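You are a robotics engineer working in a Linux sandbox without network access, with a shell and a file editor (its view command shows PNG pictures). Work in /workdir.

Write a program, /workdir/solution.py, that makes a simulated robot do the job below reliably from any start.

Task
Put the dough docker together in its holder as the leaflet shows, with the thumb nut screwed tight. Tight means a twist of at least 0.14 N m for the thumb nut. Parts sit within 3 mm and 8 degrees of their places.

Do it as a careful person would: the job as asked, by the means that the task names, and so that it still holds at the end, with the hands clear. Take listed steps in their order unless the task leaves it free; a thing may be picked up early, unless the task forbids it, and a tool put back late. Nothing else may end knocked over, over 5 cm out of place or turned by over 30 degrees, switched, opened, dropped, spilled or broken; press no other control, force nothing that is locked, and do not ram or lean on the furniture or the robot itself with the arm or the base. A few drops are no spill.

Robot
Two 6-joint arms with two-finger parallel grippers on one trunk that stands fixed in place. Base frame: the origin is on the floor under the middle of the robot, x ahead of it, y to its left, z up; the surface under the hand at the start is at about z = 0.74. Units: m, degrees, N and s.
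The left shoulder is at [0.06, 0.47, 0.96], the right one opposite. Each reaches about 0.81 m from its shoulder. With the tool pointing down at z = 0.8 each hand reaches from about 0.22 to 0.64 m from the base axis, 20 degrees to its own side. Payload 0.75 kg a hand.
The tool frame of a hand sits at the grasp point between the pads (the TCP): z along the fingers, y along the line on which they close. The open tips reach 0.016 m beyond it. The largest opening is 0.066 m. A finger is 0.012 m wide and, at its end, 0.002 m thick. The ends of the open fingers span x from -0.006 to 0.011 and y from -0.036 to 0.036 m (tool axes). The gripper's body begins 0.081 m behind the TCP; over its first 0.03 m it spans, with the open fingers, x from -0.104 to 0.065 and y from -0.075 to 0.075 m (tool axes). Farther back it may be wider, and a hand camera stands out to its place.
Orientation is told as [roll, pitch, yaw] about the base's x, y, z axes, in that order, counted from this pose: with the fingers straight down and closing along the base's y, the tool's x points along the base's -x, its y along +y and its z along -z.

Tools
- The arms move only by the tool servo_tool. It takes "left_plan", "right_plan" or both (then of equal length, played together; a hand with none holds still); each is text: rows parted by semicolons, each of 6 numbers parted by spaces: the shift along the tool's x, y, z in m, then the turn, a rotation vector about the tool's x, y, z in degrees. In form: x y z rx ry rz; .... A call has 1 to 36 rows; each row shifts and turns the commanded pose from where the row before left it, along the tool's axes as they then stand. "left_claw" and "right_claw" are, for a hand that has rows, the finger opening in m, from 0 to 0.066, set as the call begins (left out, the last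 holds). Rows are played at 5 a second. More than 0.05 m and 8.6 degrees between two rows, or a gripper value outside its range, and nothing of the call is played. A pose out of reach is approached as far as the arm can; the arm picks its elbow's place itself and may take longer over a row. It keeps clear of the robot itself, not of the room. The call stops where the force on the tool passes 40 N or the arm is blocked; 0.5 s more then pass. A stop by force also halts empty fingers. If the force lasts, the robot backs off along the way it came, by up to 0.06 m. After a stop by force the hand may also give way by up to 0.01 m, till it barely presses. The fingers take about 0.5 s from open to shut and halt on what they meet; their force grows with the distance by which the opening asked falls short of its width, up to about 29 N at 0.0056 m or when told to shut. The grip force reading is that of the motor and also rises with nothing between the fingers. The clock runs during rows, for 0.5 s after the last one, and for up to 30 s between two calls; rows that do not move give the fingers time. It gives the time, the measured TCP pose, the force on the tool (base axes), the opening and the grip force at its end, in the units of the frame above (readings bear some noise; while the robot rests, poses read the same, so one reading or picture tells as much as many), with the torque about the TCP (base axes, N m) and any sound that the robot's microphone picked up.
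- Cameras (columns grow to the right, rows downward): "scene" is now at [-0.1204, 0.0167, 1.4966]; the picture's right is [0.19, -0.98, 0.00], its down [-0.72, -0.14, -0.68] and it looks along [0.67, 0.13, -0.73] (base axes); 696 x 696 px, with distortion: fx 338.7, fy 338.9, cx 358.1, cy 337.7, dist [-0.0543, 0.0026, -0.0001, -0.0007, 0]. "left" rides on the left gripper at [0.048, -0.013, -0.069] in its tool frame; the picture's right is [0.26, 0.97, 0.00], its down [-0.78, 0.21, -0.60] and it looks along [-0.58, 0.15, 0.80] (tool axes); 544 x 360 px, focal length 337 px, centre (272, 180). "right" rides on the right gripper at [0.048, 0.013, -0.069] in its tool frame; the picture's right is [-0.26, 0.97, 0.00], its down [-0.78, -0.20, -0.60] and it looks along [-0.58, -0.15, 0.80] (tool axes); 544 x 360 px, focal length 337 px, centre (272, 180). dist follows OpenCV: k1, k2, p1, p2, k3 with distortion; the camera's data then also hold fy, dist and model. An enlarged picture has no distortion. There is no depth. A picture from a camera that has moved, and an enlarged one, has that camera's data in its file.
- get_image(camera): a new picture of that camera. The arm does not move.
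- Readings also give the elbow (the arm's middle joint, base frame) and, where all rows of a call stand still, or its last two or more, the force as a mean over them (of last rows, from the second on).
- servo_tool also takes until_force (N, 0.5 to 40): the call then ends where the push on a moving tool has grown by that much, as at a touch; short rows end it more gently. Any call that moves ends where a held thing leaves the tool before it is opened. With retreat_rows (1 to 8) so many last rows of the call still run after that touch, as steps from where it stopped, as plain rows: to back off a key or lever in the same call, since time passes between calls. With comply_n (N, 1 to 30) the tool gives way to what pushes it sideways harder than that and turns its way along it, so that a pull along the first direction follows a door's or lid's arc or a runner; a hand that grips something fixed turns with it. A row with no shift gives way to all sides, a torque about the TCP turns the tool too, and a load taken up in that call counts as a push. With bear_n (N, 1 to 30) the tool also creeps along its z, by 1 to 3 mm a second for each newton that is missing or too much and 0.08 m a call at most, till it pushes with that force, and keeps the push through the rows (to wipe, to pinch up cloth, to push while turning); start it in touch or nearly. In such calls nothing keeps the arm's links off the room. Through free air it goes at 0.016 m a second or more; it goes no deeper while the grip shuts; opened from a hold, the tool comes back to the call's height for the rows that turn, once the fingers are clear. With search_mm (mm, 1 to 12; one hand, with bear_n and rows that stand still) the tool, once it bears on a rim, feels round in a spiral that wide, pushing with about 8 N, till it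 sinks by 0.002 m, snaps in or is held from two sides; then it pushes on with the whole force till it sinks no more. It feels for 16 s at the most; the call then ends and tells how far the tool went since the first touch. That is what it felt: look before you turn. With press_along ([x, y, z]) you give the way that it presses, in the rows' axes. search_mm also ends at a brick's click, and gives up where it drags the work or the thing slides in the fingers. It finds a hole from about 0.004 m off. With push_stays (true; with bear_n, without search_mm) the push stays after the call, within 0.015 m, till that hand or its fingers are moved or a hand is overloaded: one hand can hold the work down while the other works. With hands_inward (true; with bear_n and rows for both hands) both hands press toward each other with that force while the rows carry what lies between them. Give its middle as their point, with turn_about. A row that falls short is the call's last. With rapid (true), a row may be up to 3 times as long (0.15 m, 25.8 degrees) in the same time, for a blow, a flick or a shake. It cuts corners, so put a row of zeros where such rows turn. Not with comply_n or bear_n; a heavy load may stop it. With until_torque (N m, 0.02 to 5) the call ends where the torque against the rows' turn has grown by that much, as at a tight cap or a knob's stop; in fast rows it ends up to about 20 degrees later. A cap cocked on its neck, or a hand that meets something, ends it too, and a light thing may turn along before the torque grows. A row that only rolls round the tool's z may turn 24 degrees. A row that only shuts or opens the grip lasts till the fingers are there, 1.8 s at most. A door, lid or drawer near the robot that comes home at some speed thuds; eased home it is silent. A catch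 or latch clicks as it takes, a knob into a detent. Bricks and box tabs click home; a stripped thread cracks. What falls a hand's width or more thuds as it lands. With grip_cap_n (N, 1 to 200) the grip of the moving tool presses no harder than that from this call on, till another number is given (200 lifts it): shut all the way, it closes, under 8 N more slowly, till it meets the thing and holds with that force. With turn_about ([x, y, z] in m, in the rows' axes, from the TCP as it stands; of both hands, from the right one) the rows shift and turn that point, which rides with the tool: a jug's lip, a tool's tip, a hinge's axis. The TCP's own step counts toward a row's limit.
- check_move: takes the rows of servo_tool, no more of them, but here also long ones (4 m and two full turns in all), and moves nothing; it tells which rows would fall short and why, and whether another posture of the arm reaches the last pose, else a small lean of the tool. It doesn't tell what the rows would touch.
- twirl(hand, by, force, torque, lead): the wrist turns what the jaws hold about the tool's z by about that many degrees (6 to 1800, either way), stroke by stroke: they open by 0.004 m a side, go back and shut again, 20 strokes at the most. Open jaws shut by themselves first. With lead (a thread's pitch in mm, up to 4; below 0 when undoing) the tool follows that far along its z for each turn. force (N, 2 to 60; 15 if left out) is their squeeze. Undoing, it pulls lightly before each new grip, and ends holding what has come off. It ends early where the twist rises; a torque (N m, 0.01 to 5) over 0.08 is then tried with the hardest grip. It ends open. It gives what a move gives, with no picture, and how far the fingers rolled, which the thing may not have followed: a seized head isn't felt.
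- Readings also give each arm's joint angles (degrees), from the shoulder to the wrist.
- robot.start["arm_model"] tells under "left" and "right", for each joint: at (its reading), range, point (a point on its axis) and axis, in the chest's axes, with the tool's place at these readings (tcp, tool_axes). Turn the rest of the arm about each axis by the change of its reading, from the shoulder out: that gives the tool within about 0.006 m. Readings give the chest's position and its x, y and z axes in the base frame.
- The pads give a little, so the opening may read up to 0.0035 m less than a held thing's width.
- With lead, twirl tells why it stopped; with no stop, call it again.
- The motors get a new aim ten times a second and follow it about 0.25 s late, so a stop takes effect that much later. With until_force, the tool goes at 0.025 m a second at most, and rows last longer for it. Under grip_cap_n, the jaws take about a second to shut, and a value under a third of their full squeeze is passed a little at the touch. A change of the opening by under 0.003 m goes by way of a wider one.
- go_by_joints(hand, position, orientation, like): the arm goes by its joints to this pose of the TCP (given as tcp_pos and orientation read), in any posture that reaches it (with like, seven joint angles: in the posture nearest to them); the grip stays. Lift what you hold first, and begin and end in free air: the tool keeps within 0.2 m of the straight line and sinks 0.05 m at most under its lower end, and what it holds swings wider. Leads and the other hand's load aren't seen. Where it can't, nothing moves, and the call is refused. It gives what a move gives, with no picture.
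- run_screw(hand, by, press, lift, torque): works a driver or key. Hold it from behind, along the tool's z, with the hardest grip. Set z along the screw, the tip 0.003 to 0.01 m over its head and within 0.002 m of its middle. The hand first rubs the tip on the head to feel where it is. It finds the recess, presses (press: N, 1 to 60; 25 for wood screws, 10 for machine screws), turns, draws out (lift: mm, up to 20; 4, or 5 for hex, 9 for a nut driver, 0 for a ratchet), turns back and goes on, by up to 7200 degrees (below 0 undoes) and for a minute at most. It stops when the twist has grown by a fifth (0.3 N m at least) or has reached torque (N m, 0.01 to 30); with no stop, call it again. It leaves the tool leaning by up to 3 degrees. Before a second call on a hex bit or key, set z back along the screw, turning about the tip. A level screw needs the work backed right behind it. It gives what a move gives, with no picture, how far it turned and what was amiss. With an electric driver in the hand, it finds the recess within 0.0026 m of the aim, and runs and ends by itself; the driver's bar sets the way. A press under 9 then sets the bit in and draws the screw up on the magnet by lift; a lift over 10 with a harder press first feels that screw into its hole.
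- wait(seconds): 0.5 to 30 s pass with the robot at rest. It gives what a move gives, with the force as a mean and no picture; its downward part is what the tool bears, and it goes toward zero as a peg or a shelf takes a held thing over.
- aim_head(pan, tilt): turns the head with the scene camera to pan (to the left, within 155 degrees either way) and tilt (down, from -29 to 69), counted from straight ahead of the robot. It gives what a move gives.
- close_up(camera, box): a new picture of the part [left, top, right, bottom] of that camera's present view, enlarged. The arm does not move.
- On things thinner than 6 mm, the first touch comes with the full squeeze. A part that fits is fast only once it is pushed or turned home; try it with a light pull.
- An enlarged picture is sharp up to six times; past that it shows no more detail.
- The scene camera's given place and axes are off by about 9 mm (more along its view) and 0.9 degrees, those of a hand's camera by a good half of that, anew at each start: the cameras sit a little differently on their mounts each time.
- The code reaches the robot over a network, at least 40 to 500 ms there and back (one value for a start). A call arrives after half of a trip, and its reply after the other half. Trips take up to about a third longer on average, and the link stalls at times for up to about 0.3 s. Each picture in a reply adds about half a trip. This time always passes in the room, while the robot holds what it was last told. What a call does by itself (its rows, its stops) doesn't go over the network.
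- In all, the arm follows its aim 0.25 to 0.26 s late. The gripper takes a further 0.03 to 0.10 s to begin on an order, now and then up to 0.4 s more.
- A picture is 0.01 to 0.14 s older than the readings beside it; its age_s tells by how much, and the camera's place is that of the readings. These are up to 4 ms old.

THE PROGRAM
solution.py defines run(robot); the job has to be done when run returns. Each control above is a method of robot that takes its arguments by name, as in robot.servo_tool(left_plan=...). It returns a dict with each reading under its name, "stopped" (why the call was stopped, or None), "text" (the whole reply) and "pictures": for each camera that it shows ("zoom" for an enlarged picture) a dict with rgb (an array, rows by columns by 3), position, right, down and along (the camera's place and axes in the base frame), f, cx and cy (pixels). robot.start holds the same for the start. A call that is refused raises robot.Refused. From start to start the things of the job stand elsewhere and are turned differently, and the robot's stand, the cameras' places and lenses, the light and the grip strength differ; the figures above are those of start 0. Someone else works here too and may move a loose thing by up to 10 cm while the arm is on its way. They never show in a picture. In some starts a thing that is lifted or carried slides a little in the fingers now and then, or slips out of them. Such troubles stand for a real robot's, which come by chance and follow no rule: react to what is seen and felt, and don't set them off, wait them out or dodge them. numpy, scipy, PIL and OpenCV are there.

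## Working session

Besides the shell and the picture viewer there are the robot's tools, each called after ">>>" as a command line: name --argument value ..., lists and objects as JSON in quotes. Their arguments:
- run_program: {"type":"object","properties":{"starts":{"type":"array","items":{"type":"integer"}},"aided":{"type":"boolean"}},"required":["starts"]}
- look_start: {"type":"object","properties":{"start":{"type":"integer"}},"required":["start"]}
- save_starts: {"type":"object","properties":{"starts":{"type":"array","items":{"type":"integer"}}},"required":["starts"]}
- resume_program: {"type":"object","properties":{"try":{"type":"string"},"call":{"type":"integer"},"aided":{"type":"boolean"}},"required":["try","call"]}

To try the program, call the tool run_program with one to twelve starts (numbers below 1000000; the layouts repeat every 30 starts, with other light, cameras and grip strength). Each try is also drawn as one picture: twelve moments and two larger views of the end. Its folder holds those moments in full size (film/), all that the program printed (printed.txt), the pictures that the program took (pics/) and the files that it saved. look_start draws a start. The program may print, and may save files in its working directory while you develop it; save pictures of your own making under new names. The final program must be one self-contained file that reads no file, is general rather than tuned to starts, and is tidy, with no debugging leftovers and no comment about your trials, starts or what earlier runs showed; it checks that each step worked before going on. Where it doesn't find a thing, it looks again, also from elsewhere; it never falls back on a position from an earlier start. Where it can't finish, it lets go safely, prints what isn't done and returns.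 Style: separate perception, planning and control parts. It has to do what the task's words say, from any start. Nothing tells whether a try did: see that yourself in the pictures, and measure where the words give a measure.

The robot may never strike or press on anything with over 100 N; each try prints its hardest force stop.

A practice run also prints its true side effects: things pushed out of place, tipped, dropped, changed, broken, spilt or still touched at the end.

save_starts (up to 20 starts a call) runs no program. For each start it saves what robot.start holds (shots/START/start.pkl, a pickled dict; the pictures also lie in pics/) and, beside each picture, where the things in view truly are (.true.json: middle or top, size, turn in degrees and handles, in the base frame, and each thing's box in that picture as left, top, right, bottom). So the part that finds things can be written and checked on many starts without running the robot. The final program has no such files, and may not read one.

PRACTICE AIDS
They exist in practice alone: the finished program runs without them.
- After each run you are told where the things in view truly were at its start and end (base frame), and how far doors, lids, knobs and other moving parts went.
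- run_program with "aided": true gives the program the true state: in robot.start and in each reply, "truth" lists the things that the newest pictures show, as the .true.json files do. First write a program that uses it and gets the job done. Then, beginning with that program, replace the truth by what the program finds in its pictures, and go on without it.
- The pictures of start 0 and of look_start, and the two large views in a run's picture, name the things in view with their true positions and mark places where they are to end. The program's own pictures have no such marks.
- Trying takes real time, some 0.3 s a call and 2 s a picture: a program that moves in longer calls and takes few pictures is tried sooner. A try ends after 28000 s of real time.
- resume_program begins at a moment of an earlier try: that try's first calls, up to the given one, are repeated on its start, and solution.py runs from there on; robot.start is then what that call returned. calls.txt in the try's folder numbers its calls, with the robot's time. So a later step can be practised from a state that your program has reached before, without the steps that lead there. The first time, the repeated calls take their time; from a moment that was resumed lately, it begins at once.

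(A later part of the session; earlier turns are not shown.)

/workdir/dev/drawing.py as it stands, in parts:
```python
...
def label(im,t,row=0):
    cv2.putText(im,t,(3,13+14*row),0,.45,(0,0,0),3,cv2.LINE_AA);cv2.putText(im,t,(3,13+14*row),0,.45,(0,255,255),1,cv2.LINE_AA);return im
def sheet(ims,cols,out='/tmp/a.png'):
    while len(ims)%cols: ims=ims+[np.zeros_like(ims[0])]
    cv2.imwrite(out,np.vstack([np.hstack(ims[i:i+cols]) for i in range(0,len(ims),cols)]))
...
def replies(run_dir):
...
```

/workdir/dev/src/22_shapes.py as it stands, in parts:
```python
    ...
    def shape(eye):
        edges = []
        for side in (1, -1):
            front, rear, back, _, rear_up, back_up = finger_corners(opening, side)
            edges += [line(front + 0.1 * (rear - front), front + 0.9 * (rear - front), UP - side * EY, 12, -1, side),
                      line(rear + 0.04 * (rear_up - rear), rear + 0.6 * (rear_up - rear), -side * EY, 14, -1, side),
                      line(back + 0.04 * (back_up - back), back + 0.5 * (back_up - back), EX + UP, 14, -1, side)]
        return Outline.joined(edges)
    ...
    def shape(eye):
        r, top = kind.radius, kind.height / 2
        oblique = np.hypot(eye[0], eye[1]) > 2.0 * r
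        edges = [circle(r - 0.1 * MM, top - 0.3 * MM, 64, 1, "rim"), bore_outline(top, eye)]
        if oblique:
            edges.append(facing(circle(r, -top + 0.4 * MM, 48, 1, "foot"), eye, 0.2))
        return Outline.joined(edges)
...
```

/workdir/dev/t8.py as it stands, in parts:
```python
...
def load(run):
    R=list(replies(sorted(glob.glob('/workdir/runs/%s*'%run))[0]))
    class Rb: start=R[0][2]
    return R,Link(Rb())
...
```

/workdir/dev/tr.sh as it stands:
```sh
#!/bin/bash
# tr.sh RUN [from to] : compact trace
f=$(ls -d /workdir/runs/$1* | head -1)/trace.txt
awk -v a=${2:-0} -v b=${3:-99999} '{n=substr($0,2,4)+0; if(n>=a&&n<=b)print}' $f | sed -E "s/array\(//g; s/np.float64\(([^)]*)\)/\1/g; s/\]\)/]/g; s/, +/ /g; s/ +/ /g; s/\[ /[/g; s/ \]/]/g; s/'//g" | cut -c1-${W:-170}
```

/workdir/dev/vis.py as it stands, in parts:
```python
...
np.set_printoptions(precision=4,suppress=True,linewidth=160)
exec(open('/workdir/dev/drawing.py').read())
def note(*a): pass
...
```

```bash
cd /workdir; dev/tr.sh 016_start0 345 353| sed -E 's/\{.*//'; dev/tr.sh 016_start0 384 390| sed -E 's/\{.*//'; echo; W=260 dev/tr.sh 016_start2 | grep -v -E "\+ |holder by|survey|lower" | sed -E 's/\{.*//'
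```

```text
[346 628.2] fit pin wheel 0.9 ([2.8 -3.4 0.3] [4.6 1.6] -12.0) 
[347 630.2] miss [4.2 -2.3 2.3] F [-1.8 0.6 1.5]
[348 631.1] miss [2.3 -3.1 0.5] F [1.7 -0.3 1.2]
[349 632.1] miss [-0. -0.2 -0.4] F [0.3 -0.4 0.6]
[350 632.1] fit pin wheel 0.71 ([-4.5 -2.3 -1.] [6. 1.5] -11.9) 
[351 633.7] miss [3.2 -1.5 2.5] F [-3.8 2.7 14.5]
[353 636.1] TROUBLE the fingers dont get down to the pin wheel
[385 743.2] fit pin wheel 0.84 ([8.5 -5. -0.3] [4.3 1.9] -12.1) 
[386 745.3] miss [1.5 -1.3 0.7] F [-3.5 1.1 1.1]
[387 745.3] fit pin wheel 0.78 ([-3.9 -3.2 -0.5] [4.1 2.5] -11.9) 
[388 747.0] miss [2.3 -1.3 3.] F [4.6 1.8 14.0]
[390 749.5] TROUBLE the fingers dont get down to the pin wheel

[8 14.0] holder (0.87 [443.8 174.9 742.5])
[11 17.3] anchor 0.95 0.96
[13 24.4] holder [446.9 168.7 740.] -90.4 leaflet [674.9 155.8 740.] 0.3
[19 31.6] tidy end bush [589.8 -28.7 745.5] Relay 1.4 [390. -71.3 745.5]
[21 46.4] fit end bush 1.0 ([3. 9.1 0.4] [-2.4 0.3] 0.0) 
[22 48.4] miss [-2.2 -1.2 -4.7] F [-5.1 -5.1 0.9]
[23 49.4] miss [1.1 -0.1 4.] F [2.5 1.7 -2.6]
[24 50.6] miss [-1.2 -0.8 -3.2] F [1.5 0.1 1.3]
[26 51.6] fit end bush 0.93 ([1. 0.1 1.4] [-2.7 0.3] 0.0) 
[27 52.8] miss [1. 2.1 2.1] F [-0.5 -0.5 0.6]
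[28 53.8] miss [-0.2 -0.4 -1.] F [3.9 2.3 5.5]
[29 54.8] miss [-0.7 -0.9 -1.] F [-2.6 -1.1 1.6]
[31 58.2] grip end bush 26.9 11.9 [0.0 -0.2 3.2]
[44 78.1] fit end bush 0.86 ([0.2 0.1 0.9] [-2. 0.1] 0.0) 
[45 79.7] tidy thumb nut [507.9 106.8 750.] Drag 1.2 [10.4 38.6 0.]
[48 92.3] fit thumb nut 0.98 ([2.3 3.6 -2.1] [1.5 1.1] 9.4) 
[49 94.2] miss [-1.1 1. -2.3] F [-7.2 2.5 0.8]
[50 95.2] miss [0.2 -0.1 -1.1] F [-6.4 1.9 2.5]
[51 95.2] fit thumb nut 0.98 ([-1.5 -2. 0.7] [2.8 0.7] 9.2) 
[52 96.4] miss [0.3 -0.3 -0.] F [-6.5 3.5 2.3]
[53 97.8] touch [2.6 -0.2 2.1] [-6.0 3.2 4.4]
[54 100.2] dragged [-1.8 1.1 -4.6] [3.1 -1.7 -2.7]
[56 101.7] fit thumb nut 0.68 ([-5.4 19.5 0.9] [2.8 0.3] 2.7) 
[57 103.0] tidy end bush [521.9 -130.5 745.5] Relay 0.4 [270. -111.3 745.5]
[60 114.5] fit end bush 0.96 ([6.3 2.2 -1.5] [-1.4 1.8] 0.0) 
[61 116.3] miss [-1.4 -1.9 -1.] F [-4.7 -3.7 1.3]
[62 117.3] miss [0.3 1.8 -0.3] F [-4.3 -3.8 0.7]
[63 117.3] fit end bush 0.98 ([0.2 -0.3 0.] [-1.7 1.9] -0.0) 
[64 118.5] miss [-1. -1.7 -1.4] F [-3.9 -2.8 2.9]
[65 119.5] miss [-0.8 1.3 -1.4] F [-5.1 -3.6 0.9]
[66 120.5] miss [-0.7 -1.1 0.3] F [-3.5 -3.4 -0.4]
[68 124.0] grip end bush 26.9 10.6 [0.2 -0.1 2.8]
[82 142.5] fit end bush 0.96 ([0. -0. -0.6] [-3.4 0.5] -0.0) 
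[83 144.1] tidy wheel spacer [651.4 -145. 745.] Relay 2.8 [290. 108.7 745.]
[85 152.2] fit wheel spacer 0.98 ([2.2 12.2 3.1] [-1.5 -0.2] -0.0) 
[86 154.0] miss [-0.9 -0.9 -1.9] F [-4.9 -3.1 2.1]
[87 154.0] fit wheel spacer 0.87 ([0.2 1.2 -0.3] [-2. 0.2] 0.0) 
[88 155.2] miss [-0.3 -0.2 -1.1] F [-4.5 -4.2 1.9]
[89 156.2] miss [-0.7 1.7 -0.2] F [-5.2 -3.4 1.6]
[90 157.2] miss [-0.9 0.3 -1.2] F [5.5 3.7 3.8]
[92 160.8] grip wheel spacer 19.6 11.7 [-2.4 -1.8 1.8]
[107 186.5] STOP stopped in row 1 (right hand): the force on the tool passed its limit at 40 N (the readings are from after the stop); the commanded pose is now the measured one 0.9602]|chest axes: [[1.0 0.0 0.0] [0.0 1.0 0.0] [0.0 0.0 1.0]]|head pan tilt: [17
[107 186.5] TROUBLE the right arm fell short: stopped in row 1 (right hand): the force on the tool passed its limit at 40 N (the readings are from after the stop); the commanded pose is now the measured one
[114 195.4] tidy thumb nut [508. 106.9 750.] Drag 1.2 [10.4 38.6 0.]
[116 208.0] fit thumb nut 1.0 ([2.3 3.9 -1.9] [1. 2.9] 9.8) 
[117 209.7] miss [-2.1 1. -1.5] F [-5.1 2.5 0.9]
[118 210.7] miss [1.8 -1.2 0.3] F [-3.0 0.7 1.3]
[119 211.7] miss [-0.3 -0. -0.3] F [-3.5 0.9 1.5]
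[120 211.7] fit thumb nut 0.98 ([-0.8 -3.8 0.9] [2.6 0.6] 9.4) 
[121 212.9] miss [-0.6 1.5 -0.5] F [-5.1 2.9 2.2]
[122 214.0] miss [0.6 -0.3 0.] F [1.4 -0.1 0.5]
[123 215.4] touch [1.5 -0.2 1.9] [-5.0 2.5 4.4]
[124 217.8] dragged [-3. 1.2 -5.3] [1.8 -1.5 -1.9]
[126 219.2] fit thumb nut 0.8 ([-5.8 18.6 1.5] [2.6 0.4] 6.0) 
[127 220.3] tidy wheel spacer [519. 35. 745.] Drag 2.4 [20. 34.6 0.]
[129 225.1] fit wheel spacer 0.98 ([2.8 3.7 -2.1] [0.6 1.1] 0.0) 
[130 227.0] miss [-1.4 -0.6 -1.2] F [-6.9 4.6 1.2]
[131 228.0] miss [-1.8 0.2 -2.4] F [-3.8 3.6 1.4]
[132 229.0] miss [-0.3 -0.1 -0.7] F [-7.7 5.3 1.3]
[133 229.0] fit wheel spacer 0.97 ([-0.6 -1.1 0.6] [0.3 0.3] -0.0) 
[134 230.2] miss [-2. 0.4 -0.5] F [2.3 -1.1 0.8]
[135 231.2] miss [-0.1 0.1 -2.5] F [0.4 -0.1 1.1]
[136 232.2] miss [-0.4 1.3 -3.1] F [-6.4 3.3 2.7]
[138 234.6] touch [2.5 -1.6 1.1] [-1.5 1.8 0.8]
[139 237.0] dragged [-0.5 -3.3 1.] [-3.1 0.2 5.3]
[141 238.4] fit wheel spacer 0.93 ([-2.5 -2.1 -0.2] [0.7 0.3] 0.0) 
[142 239.4] tidy thumb nut [518.4 168.3 750.] Relay 0.7 [550. 228.7 750.]
[144 243.5] fit thumb nut 0.11 ([-18.9 -1.9 6.] [-0.1 0.2] 4.0) 
[145 243.5] TROUBLE a thumb nut is not where it was
[156 278.9] tidy thumb nut [508.1 107.1 750.] Drag 1.2 [10.4 38.6 0.]
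[159 294.4] fit thumb nut 0.98 ([2.2 3.5 -1.9] [1.5 1.1] 9.5) 
[160 296.3] miss [-1.5 0.5 -1.3] F [-5.8 3.2 2.3]
[161 297.3] miss [0.4 -0.1 -1.1] F [-2.8 1.0 1.5]
[162 297.3] fit thumb nut 1.0 ([-1.6 -1.7 0.5] [3. 0.8] 9.3) 
[163 298.5] miss [-0. -0.6 1.8] F [-6.6 2.9 1.9]
[164 299.5] miss [-2.2 -0.3 -2.5] F [3.3 -2.0 5.6]
[165 300.5] miss [-0.6 1.1 -1.5] F [-6.8 2.5 1.6]
[167 303.0] touch [0.1 0. 1.6] [0.3 0.1 4.8]
[168 305.4] dragged [0.2 1. -3.2] [6.4 -2.6 -3.0]
[170 306.8] fit thumb nut 0.8 ([-3.9 19.8 3.6] [2.9 0.9] 10.3) 
[171 307.9] tidy wheel spacer [536.9 67.1 745.] Relay 1.2 [590. 268.7 745.]
[173 312.8] fit wheel spacer 0.96 ([2. 6.4 -2.2] [0.5 0.4] -0.0) 
[174 314.6] miss [0.6 1.5 -1.3] F [-7.1 3.9 1.5]
[175 314.6] fit wheel spacer 0.97 ([-0.4 -0.7 -0.4] [1. 0.1] 0.0) 
[176 315.8] miss [2.9 -1.2 4.2] F [-6.2 3.6 4.9]
[177 316.8] miss [2.5 -0.7 3.8] F [-6.6 4.7 6.8]
[178 317.8] miss [2.7 -1.7 3.9] F [6.2 -1.2 11.7]
[180 320.1] TROUBLE the fingers dont get down to the wheel spacer
```

```bash
cd /workdir; W=260 dev/tr.sh 016_start2 92 113| grep -v -E "\+ |holder by|survey" | sed -E 's/\{.*//'; dev/tr.sh 016_start2 31 44| sed -E 's/\{.*//'; dev/tr.sh 016_start2 68 82| sed -E 's/\{.*//'; MAX=12 COLS=4 SIZE=300 WHOLE=1 python3 dev/replay.py 016_start2 45 56 --quiet; cp /tmp/a.png /tmp/b.png; MAX=12 COLS=4 SIZE=300 WHOLE=1 python3 dev/replay.py 016_start2 129 177 --quiet
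```

```text
[92 160.8] grip wheel spacer 19.6 11.7 [-2.4 -1.8 1.8]
[98 177.7] lower 7.0 [-0.1 -0.3 7.5] [-2.1 -4.6 1.3]
[99 178.7] lower 4.5 [-0. -0.1 4.5] [-1.9 -3.7 2.0]
[100 179.7] lower 2.0 [0.1 0.3 2.2] [0.6 1.0 1.3]
[101 180.7] lower -0.5 [-0.9 -1.7 -2.9] [-3.4 -4.5 1.2]
[102 181.7] lower -3.0 [0.7 0.3 -2.9] [-2.4 -4.1 1.6]
[103 182.8] lower -5.5 [0.1 -0.9 -6.1] [-0.5 -0.4 1.2]
[104 183.8] lower -8.0 [-0.3 -0.5 -6.7] [-3.2 -5.4 4.3]
[105 184.9] lower -10.5 [0.1 0.5 -6.6] [-2.9 -6.3 5.8]
[107 186.5] STOP stopped in row 1 (right hand): the force on the tool passed its limit at 40 N (the readings are from after the stop); the commanded pose is now the measured one 0.9602]|chest axes: [[1.0 0.0 0.0] [0.0 1.0 0.0] [0.0 0.0 1.0]]|head pan tilt: [17
[107 186.5] TROUBLE the right arm fell short: stopped in row 1 (right hand): the force on the tool passed its limit at 40 N (the readings are from after the stop); the commanded pose is now the measured one
[31 58.2] grip end bush 26.9 11.9 [0.0 -0.2 3.2]
[36 69.6] lower 7.0 [1.3 0.5 7.7] [-1.3 -1.8 2.4]
[37 70.6] lower 4.5 [-0.8 -0.9 3.8] [1.4 0.4 1.0]
[38 71.6] lower 2.0 [-0.3 -0.6 1.8] [-1.9 -3.3 1.9]
[39 72.6] lower -0.5 [0.8 1.4 1.6] [-0.8 -1.7 3.6]
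[40 73.6] lower -3.0 [0.9 1.4 0.4] [-0.5 2.4 8.7]
[44 78.1] fit end bush 0.86 ([0.2 0.1 0.9] [-2. 0.1] 0.0) 
[68 124.0] grip end bush 26.9 10.6 [0.2 -0.1 2.8]
[73 133.8] lower 7.0 [0.8 -0.8 7.] [-2.1 -3.1 1.0]
[74 134.8] lower 4.5 [0.8 -0.7 4.6] [-1.1 -3.0 0.9]
[75 135.8] lower 2.0 [-1.7 -0.7 1.2] [-0.1 -1.1 1.7]
[76 136.8] lower -0.5 [-0.8 -1.5 -1.] [-2.2 -3.0 1.2]
[77 137.8] lower -3.0 [0.6 0.6 -2.8] [-2.2 -2.7 2.3]
[78 138.8] lower -5.5 [1.2 1.3 -2.8] [-1.4 -3.3 6.9]
[82 142.5] fit end bush 0.96 ([0. -0. -0.6] [-3.4 0.5] -0.0) 
```

View /tmp/b.png

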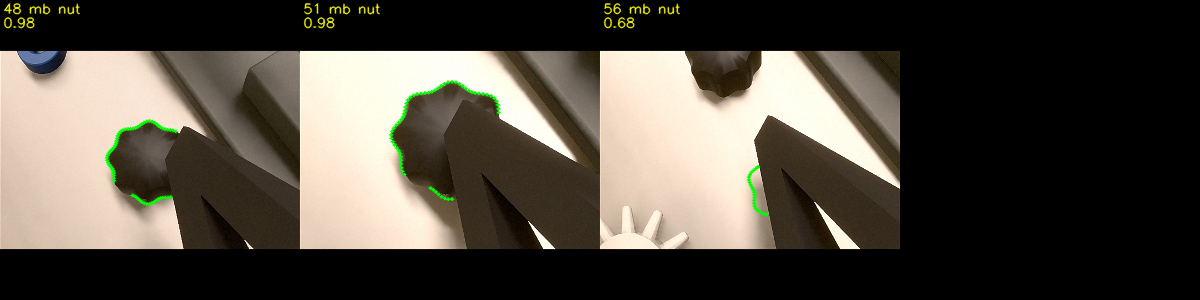

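View /tmp/a.png

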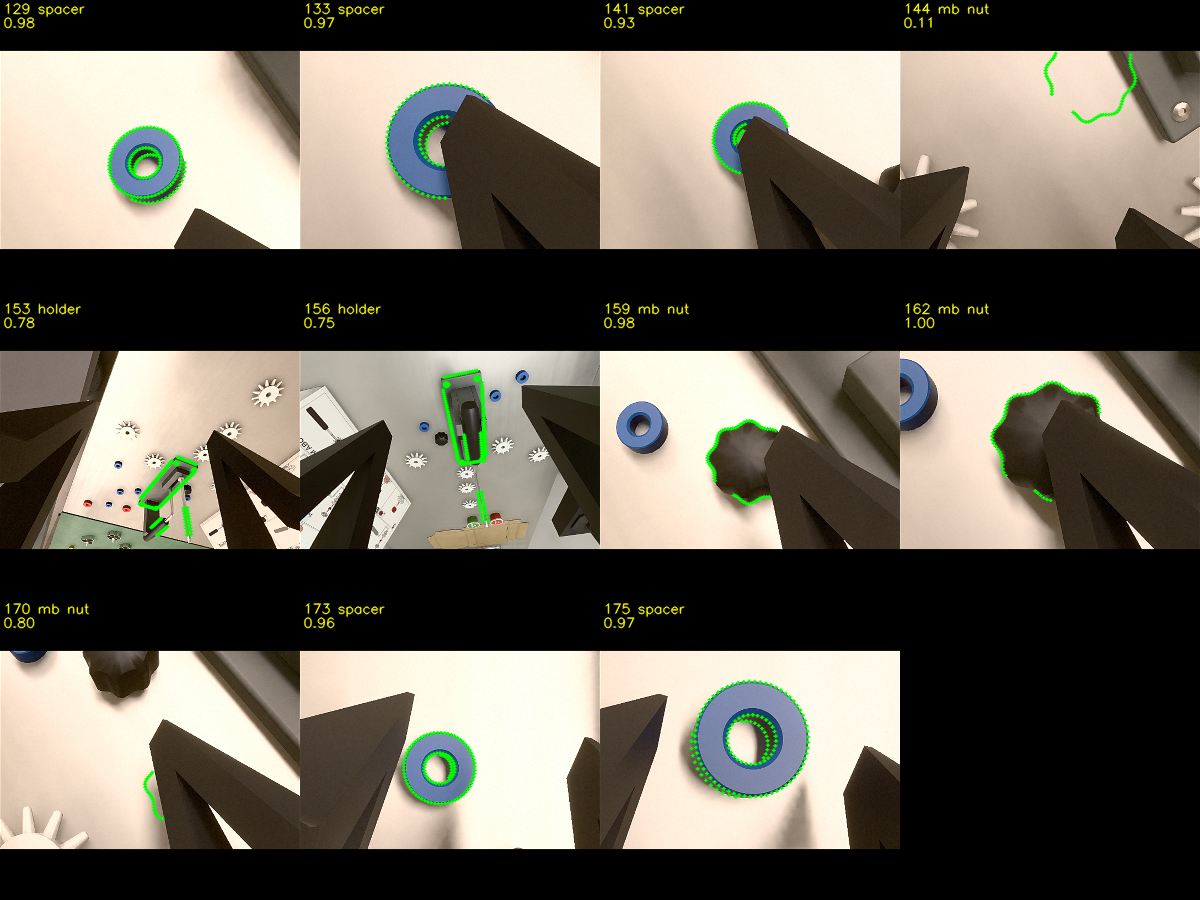

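```bash
cd /workdir; cat > dev/calls.py <<'E'
"""calls.py RUN lo hi [-t]: readings of these calls"""
import sys,pickle,glob,numpy as np
d=sorted(glob.glob('/workdir/runs/%s*'%sys.argv[1]))[0];lo,hi=int(sys.argv[2]),int(sys.argv[3]);f=open(d+'/replies.pkl','rb')
for n in range(hi+1):
    try: name,a,r=pickle.load(f)
    except EOFError: break
    if n<lo: continue
    if isinstance(r,str): print(n,name,r);continue
    h='left' if 'left_plan' in a or a.get('hand')=='left' or a.get('camera')=='left' else 'right'
    rows=a.get(h+'_plan','').count(';')+1
    print(n,name,h,rows,{k:v for k,v in a.items() if 'plan' not in k and k not in('hand','camera')},r.get('time'),*[r.get(h+'_'+k) for k in('tcp_pos','orientation','force','torque','width','gripper_force','joint angles')] if h+'_tcp_pos' in r else '',r.get('stopped') or '')
    if '-t' in sys.argv: print(r['text'])
E
python3 dev/calls.py 016_start2 103 109; W=200 dev/tr.sh 016_start11 | grep -E "TROUBLE|stack|===|survey|tidy|grip|heard|STOP|on tip" | sed -E 's/\{.*//'; ls runs/016_start2/film | head -20
```

```text
103 servo_tool right 2 {} 182.8 [0.293, 0.0969, 0.7486] [0.3, 41.0, -74.8] [-0.5, -0.4, 1.2] [0.02, -0.04, 0.0] 0.0196 11.4 [58.8, 54.6, 0.0, 73.7, 56.9, 34.4, 90.0] 
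104 servo_tool right 2 {} 183.8 [0.2926, 0.0973, 0.748] [0.2, 41.0, -74.9] [-3.2, -5.4, 4.3] [0.0, 0.02, 0.03] 0.0196 11.8 [58.8, 54.7, 0.0, 73.6, 56.8, 34.4, 90.2] 
105 servo_tool right 2 {} 184.9 [0.293, 0.0983, 0.7481] [0.2, 41.0, -74.9] [-2.9, -6.3, 5.8] [0.06, -0.08, -0.06] 0.0196 11.7 [58.9, 54.9, 0.0, 73.2, 56.6, 34.4, 90.4] 
106 servo_tool right 1 {} 185.7 [0.2932, 0.0987, 0.7482] [0.0, 40.9, -75.0] [-3.0, -6.2, 7.1] [0.07, -0.11, -0.05] 0.0196 11.9 [58.9, 55.0, 0.0, 72.9, 56.1, 34.6, 91.0] 
107 servo_tool right 3 {'right_claw': 0.038000000000000006} 186.5 [0.291, 0.0987, 0.7486] [-0.4, 41.1, -74.8] [0.3, -0.2, 0.1] [0.1, -0.06, -0.03] 0.0353 0.3 [58.9, 55.0, 0.0, 72.9, 56.4, 35.2, 90.7] stopped in row 1 (right hand): the force on the tool passed its limit at 40 N (the readings are from after the stop); the commanded pose is now the measured one
108 go_by_joints right 1 {'position': [0.29516747485576406, 0.10552290465562472, 0.7685487308220698], 'orientation': [1.6014124918171349, 42.45547078879192, -73.49409722907494]} 187.3 [0.2908, 0.0991, 0.749] [-0.2, 41.2, -74.5] [1.2, 2.4, 0.0] [-0.02, 0.01, 0.02] 0.035 0.1 [58.9, 55.0, 0.0, 72.9, 56.6, 35.2, 90.3] 
109 servo_tool right 36 {'right_claw': 0.066} 195.4 [0.3551, -0.6101, 1.0583] [-0.2, -8.0, -25.2] [2.5, -2.2, 2.0] [0.05, 0.05, 0.01] 0.0661 0.2 [-25.2, -11.4, 0.0, 103.3, -0.2, 80.1, 0.0] 
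[21 26.5] survey 
[23 45.7] survey 
[25 51.3] survey 
[28 65.3] survey 
[28 65.3] tidy wheel spacer [462. -205.2 745.] Relay 0.9 [490. 10.3 745.]
[37 83.1] grip wheel spacer 20.3 9.8 [-5.1 -2.5 1.8]
[52 109.8] === part 0 end bush [274.4 -369.7 745.5] right heading 350.0 tilt 20.0 station 245.0 0.0 cost 0.3
[66 134.8] grip end bush 27.2 9.3 [-0.8 0.3 1.2]
[74 149.5] on tip [0.5 0.3 -6.2] [1.1 -0.1 1.5] 0.3
[77 155.1] === part 1 pin wheel [418.2 -15.7 746.] right heading 180.0 tilt 20.0 station 247.1 0.0 cost 0.1
[80 156.8] stack 1 1.5
[88 176.5] grip pin wheel 54.5 9.8 [-1.4 -0.5 2.8]
[98 197.4] on tip [-0.4 -0.5 -6.5] [0.4 -0.2 2.2] 0.5
[101 202.8] === part 2 wheel spacer [321.5 28.4 745.] right heading 265.0 tilt 20.0 station 245.0 0.0 cost 0.1
[104 204.4] stack 2 1.4
[114 220.4] grip wheel spacer 20.4 9.2 [-2.1 -1.9 0.6]
[122 233.4] on tip [0.5 1.1 -6.1] [-0.9 -1.8 2.4] -0.3
[125 238.9] === part 3 pin wheel [325.9 -68.6 746.] right heading 105.0 tilt 20.0 station 117.4 0.0 cost 0.1
[132 251.5] stack 3 0.1
[140 264.4] grip pin wheel 55.4 9.2 [-0.2 1.2 9.9]
[149 278.6] on tip [0.3 0.7 -8.] [0.5 1.0 1.6] -0.3
[152 284.2] === part 4 wheel spacer [501.3 -390.3 745.] right heading 255.0 tilt 15.0 station 200.0 0.0 cost 0.1
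[156 290.1] stack 4 0.3
[163 309.3] grip wheel spacer 19.6 10.0 [-4.0 -0.5 0.8]
[172 329.9] on tip [-0.1 0.5 -7.6] [-0.4 -0.4 1.3] -0.7
[175 335.4] === part 5 pin wheel [279.6 -225. 746.] right heading 75.0 tilt 25.0 station 250.5 0.0 cost 0.4
[182 349.8] stack 5 2.3
[188 366.0] grip pin wheel 54.3 9.7 [-3.3 2.4 10.9]
[197 383.6] on tip [-0.7 0.2 -7.3] [0.3 1.7 1.5] -0.1
[200 389.1] === part 6 wheel spacer [405.3 -399.8 745.] right heading 335.0 tilt 20.0 station 245.0 0.0 cost 0.2
[203 391.1] stack 6 3.6
[212 407.1] grip wheel spacer 20.4 9.6 [-2.7 -0.7 1.9]
[221 421.6] on tip [0.8 0.1 -6.7] [-0.4 -0.1 2.3] -0.1
[224 427.1] === part 7 pin wheel [435.8 76.1 746.] right heading 220.0 tilt 30.0 station 124.3 0.0 cost 0.5
[231 439.8] stack 7 0.9
[239 455.3] grip pin wheel 54.0 9.8 [-1.8 -3.8 2.8]
[245 466.9] on tip [0.2 0.3 -7.3] [1.0 0.7 1.3] 2.7
[248 472.3] === part 8 wheel spacer [490. 11. 745.] right heading 200.0 tilt 25.0 station 200.0 0.0 cost 0.3
[254 479.4] stack 8 1.7
[263 494.8] grip wheel spacer 20.2 9.0 [-0.1 1.6 3.3]
[269 506.4] on tip [0.5 0.9 -5.4] [0.2 1.1 1.3] 1.1
[272 512.5] === part 9 pin wheel [248.7 94.5 746.] right heading 320.0 tilt 30.0 station 129.6 0.0 cost 0.6
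[278 519.2] stack 9 1.5
[286 535.0] TROUBLE the fingers dont get down to the pin wheel
[294 541.9] survey 
[296 561.4] survey 
[298 569.8] survey 
[301 583.9] survey 
[303 592.2] survey 
[303 592.2] === part 9 pin wheel [248.7 94.5 746.] right heading 320.0 tilt 30.0 station 129.6 0.0 cost 0.6
[307 599.8] stack 9 1.3
[315 617.0] grip pin wheel 54.1 9.4 [-2.1 -2.9 5.0]
[324 634.1] on tip [0. -0.1 -7.5] [0.3 0.6 1.7] -0.4
[327 639.1] === part 10 wheel spacer [322.5 -353.8 745.] right heading 275.0 tilt 20.0 station 245.0 0.0 cost 0.8
[334 651.9] stack 10 5.4
[334 651.9] TROUBLE the pin wheel does not show at its place on the axle
[342 658.2] survey 
[344 677.1] survey 
[344 677.1] tidy end bush [460.3 -297.4 745.5] Relay 1.5 [450. -9.7 745.5]
[351 692.9] grip end bush 27.4 9.9 [-1.8 -0.1 3.2]
[368 720.8] === part 10 wheel spacer [322.5 -353.8 745.] right heading 275.0 tilt 20.0 station 245.0 0.0 cost 0.8
[374 730.0] stack 10 5.9
[374 730.0] TROUBLE the pin wheel does not show at its place on the axle
00_0s.png
01_14s.png
02_32s.png
03_58s.png
04_78s.png
05_109s.png
06_131s.png
07_172s.png
08_195s.png
09_231s.png
10_279s.png
11_320s.png
```

```bash
cd /workdir; dev/tr.sh 016_start11 279 286; dev/tr.sh 016_start11 308 315; dev/tr.sh 016_start11 328 334;  MAX=2 COLS=2 SIZE=600 WHOLE=1 python3 dev/replay.py 016_start0 346 350 --quiet; cp /tmp/a.png /tmp/b.png; MAX=2 COLS=2 SIZE=600 WHOLE=1 python3 dev/replay.py 016_start11 333 334 --quiet; python3 - <<'E'
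import cv2,numpy as np
a=cv2.imread('/tmp/a.png')[100:500];b=cv2.imread('/tmp/b.png')[100:500]
cv2.imwrite('/tmp/a.png',np.vstack([b,a]))
E
python3 dev/calls.py 016_start0 347 352
```

```text
[280 527.2] fit pin wheel 0.86 ([3.9 -4.3 3.7] [3.8 0.4] 7.6) {rim: 0.9 exit: 0.83 bore: 0.97 pins: 0.8}
[281 529.6] miss [-0.7 -1.2 -0.9] F [-3.2 -6.7 1.4]
[282 529.6] fit pin wheel 0.78 ([-0.2 -0.3 -0.4] [7.4 1.1] 7.7) {rim: 0.92 exit: 0.17 bore: 1.0 pins: 0.69}
[283 531.1] miss [0.8 -0.1 3.8] F [-5.2 -7.9 3.6]
[284 532.3] miss [1.6 0.5 3.2] F [2.3 -2.8 14.5]
[286 535.0] TROUBLE the fingers dont get down to the pin wheel
[309 608.1] fit pin wheel 0.89 ([4.4 -4.7 3.2] [3.5 0.7] 7.7) {rim: 0.94 exit: 0.67 bore: 1.0 pins: 0.84}
[310 610.5] miss [0.7 -0.4 -0.3] F [-3.2 -5.9 -0.1]
[311 610.5] fit pin wheel 0.8 ([-0.4 0.1 0.] [4.4 0.] 8.1) {rim: 0.92 exit: 0.85 bore: 1.0 pins: 0.64}
[312 611.9] miss [-0.1 0.8 1.5] F [-0.9 -0.9 3.2]
[313 613.0] miss [0.2 0.9 1.3] F [-5.4 -6.1 6.9]
[314 614.1] miss [0.3 1. 1.3] F [0.6 2.4 9.5]
[315 617.0] grip pin wheel 54.1 9.4 [-2.1 -2.9 5.0]
[331 650.4] tip 0.79 ([397.7 -135.4 935.8] [5.9 2. 9.] [-0.1 -0.5]) {flanks: 0.57 cone: 0.78 face: 1.0}
[333 651.9] tip 0.8 ([397.2 -134.7 936.3] [-0.5 0.6 0.6] [0. -0.3]) {flanks: 0.54 cone: 0.84 face: 1.0}
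[334 651.9] fit pin wheel 0.74 ([-2.5 0.6 -5.3] [3.3 -2.7] -4.1) {rim: 0.86 pins: 0.66}
[334 651.9] stack 10 5.4
[334 651.9] TROUBLE the pin wheel does not show at its place on the axle
347 servo_tool left 5 {} 630.2 [0.2503, 0.3099, 0.7761] [-2.2, 29.0, -0.8] [-1.8, 0.6, 1.5] [0.03, 0.01, -0.05] 0.0659 0.1 [28.2, 23.8, 0.0, 126.1, 17.9, 56.7, 14.5] 
348 servo_tool left 2 {} 631.1 [0.2484, 0.309, 0.7743] [-2.1, 29.0, -1.1] [1.7, -0.3, 1.2] [0.0, 0.04, 0.0] 0.0659 0.1 [28.6, 24.1, 0.0, 126.3, 18.0, 56.3, 14.4] 
349 servo_tool left 2 {} 632.1 [0.2462, 0.3117, 0.7733] [-1.4, 29.5, -0.9] [0.3, -0.4, 0.6] [-0.05, -0.1, 0.02] 0.0659 0.1 [28.6, 24.3, 0.0, 126.5, 17.5, 56.6, 14.8] 
350 close_up left 1 {'box': [109, 24, 434, 239]} None 
351 servo_tool left 4 {} 633.7 [0.2467, 0.3088, 0.7588] [-1.8, 30.6, -0.4] [-3.8, 2.7, 14.5] [0.49, -0.07, -0.02] 0.0659 0.1 [28.3, 27.7, 0.0, 125.4, 18.9, 55.3, 13.6] 
352 servo_tool left 3 {} 634.9 [0.245, 0.3102, 0.7702] [-1.5, 31.2, -0.6] [2.2, -1.2, -2.7] [-0.03, -0.11, 0.01] 0.0659 0.0 [28.3, 25.8, 0.0, 125.6, 18.2, 57.6, 14.3] 
```

View /tmp/a.png

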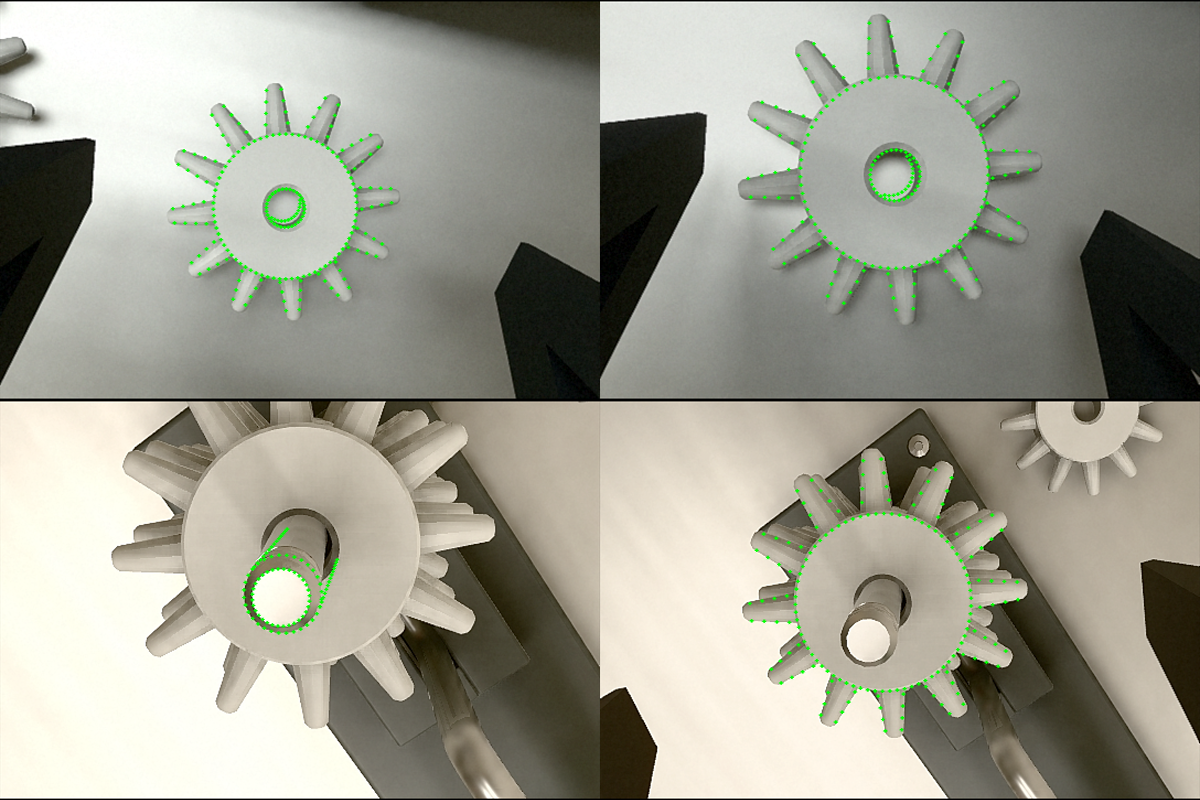

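```bash
cd /workdir; cat > dev/pics.py <<'E'
"""pics.py RUN calls... : sheet of the pictures of these calls"""
import sys,glob,pickle,cv2,os,numpy as np
exec(open('/workdir/dev/drawing.py').read())
d=sorted(glob.glob('/workdir/runs/%s*'%sys.argv[1]))[0];want=[int(a) for a in sys.argv[2:]];W=int(os.environ.get('SIZE',500));ims=[]
for n,(name,a,r) in enumerate(replies(d)):
    if n>max(want): break
    if n in want and not isinstance(r,str):
        for c,p in r['pictures'].items():
            im=p['rgb'][...,::-1].copy();k=min(W/im.shape[1],W*2/3/im.shape[0]);im=cv2.resize(im,None,fx=k,fy=k,interpolation=cv2.INTER_AREA if k<1 else cv2.INTER_CUBIC)
            o=np.zeros((W*2//3+1,W,3),np.uint8);o[:im.shape[0],:im.shape[1]]=im;ims.append(label(o,'%d %s'%(n,c)))
sheet(ims,min(int(os.environ.get('COLS',3)),len(ims)))
E
python3 dev/pics.py 016_start0 15 23 26 28 31 66 69 72 75 77 80 14
```

```text
Traceback (most recent call last):
  File "/workdir/dev/pics.py", line 3, in <module>
    exec(open('/workdir/dev/drawing.py').read())
    ~~~~^^^^^^^^^^^^^^^^^^^^^^^^^^^^^^^^^^^^^^^^
  File "<string>", line 17, in <module>
NameError: name 'MM' is not defined
```

```bash
cd /workdir; sed -i 's/^exec(open/MM=.001;exec(open/' dev/pics.py; python3 dev/pics.py 016_start0 15 23 26 28 31 66 69 72 75 77 80 14 && echo ok
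```

```text
ok
```

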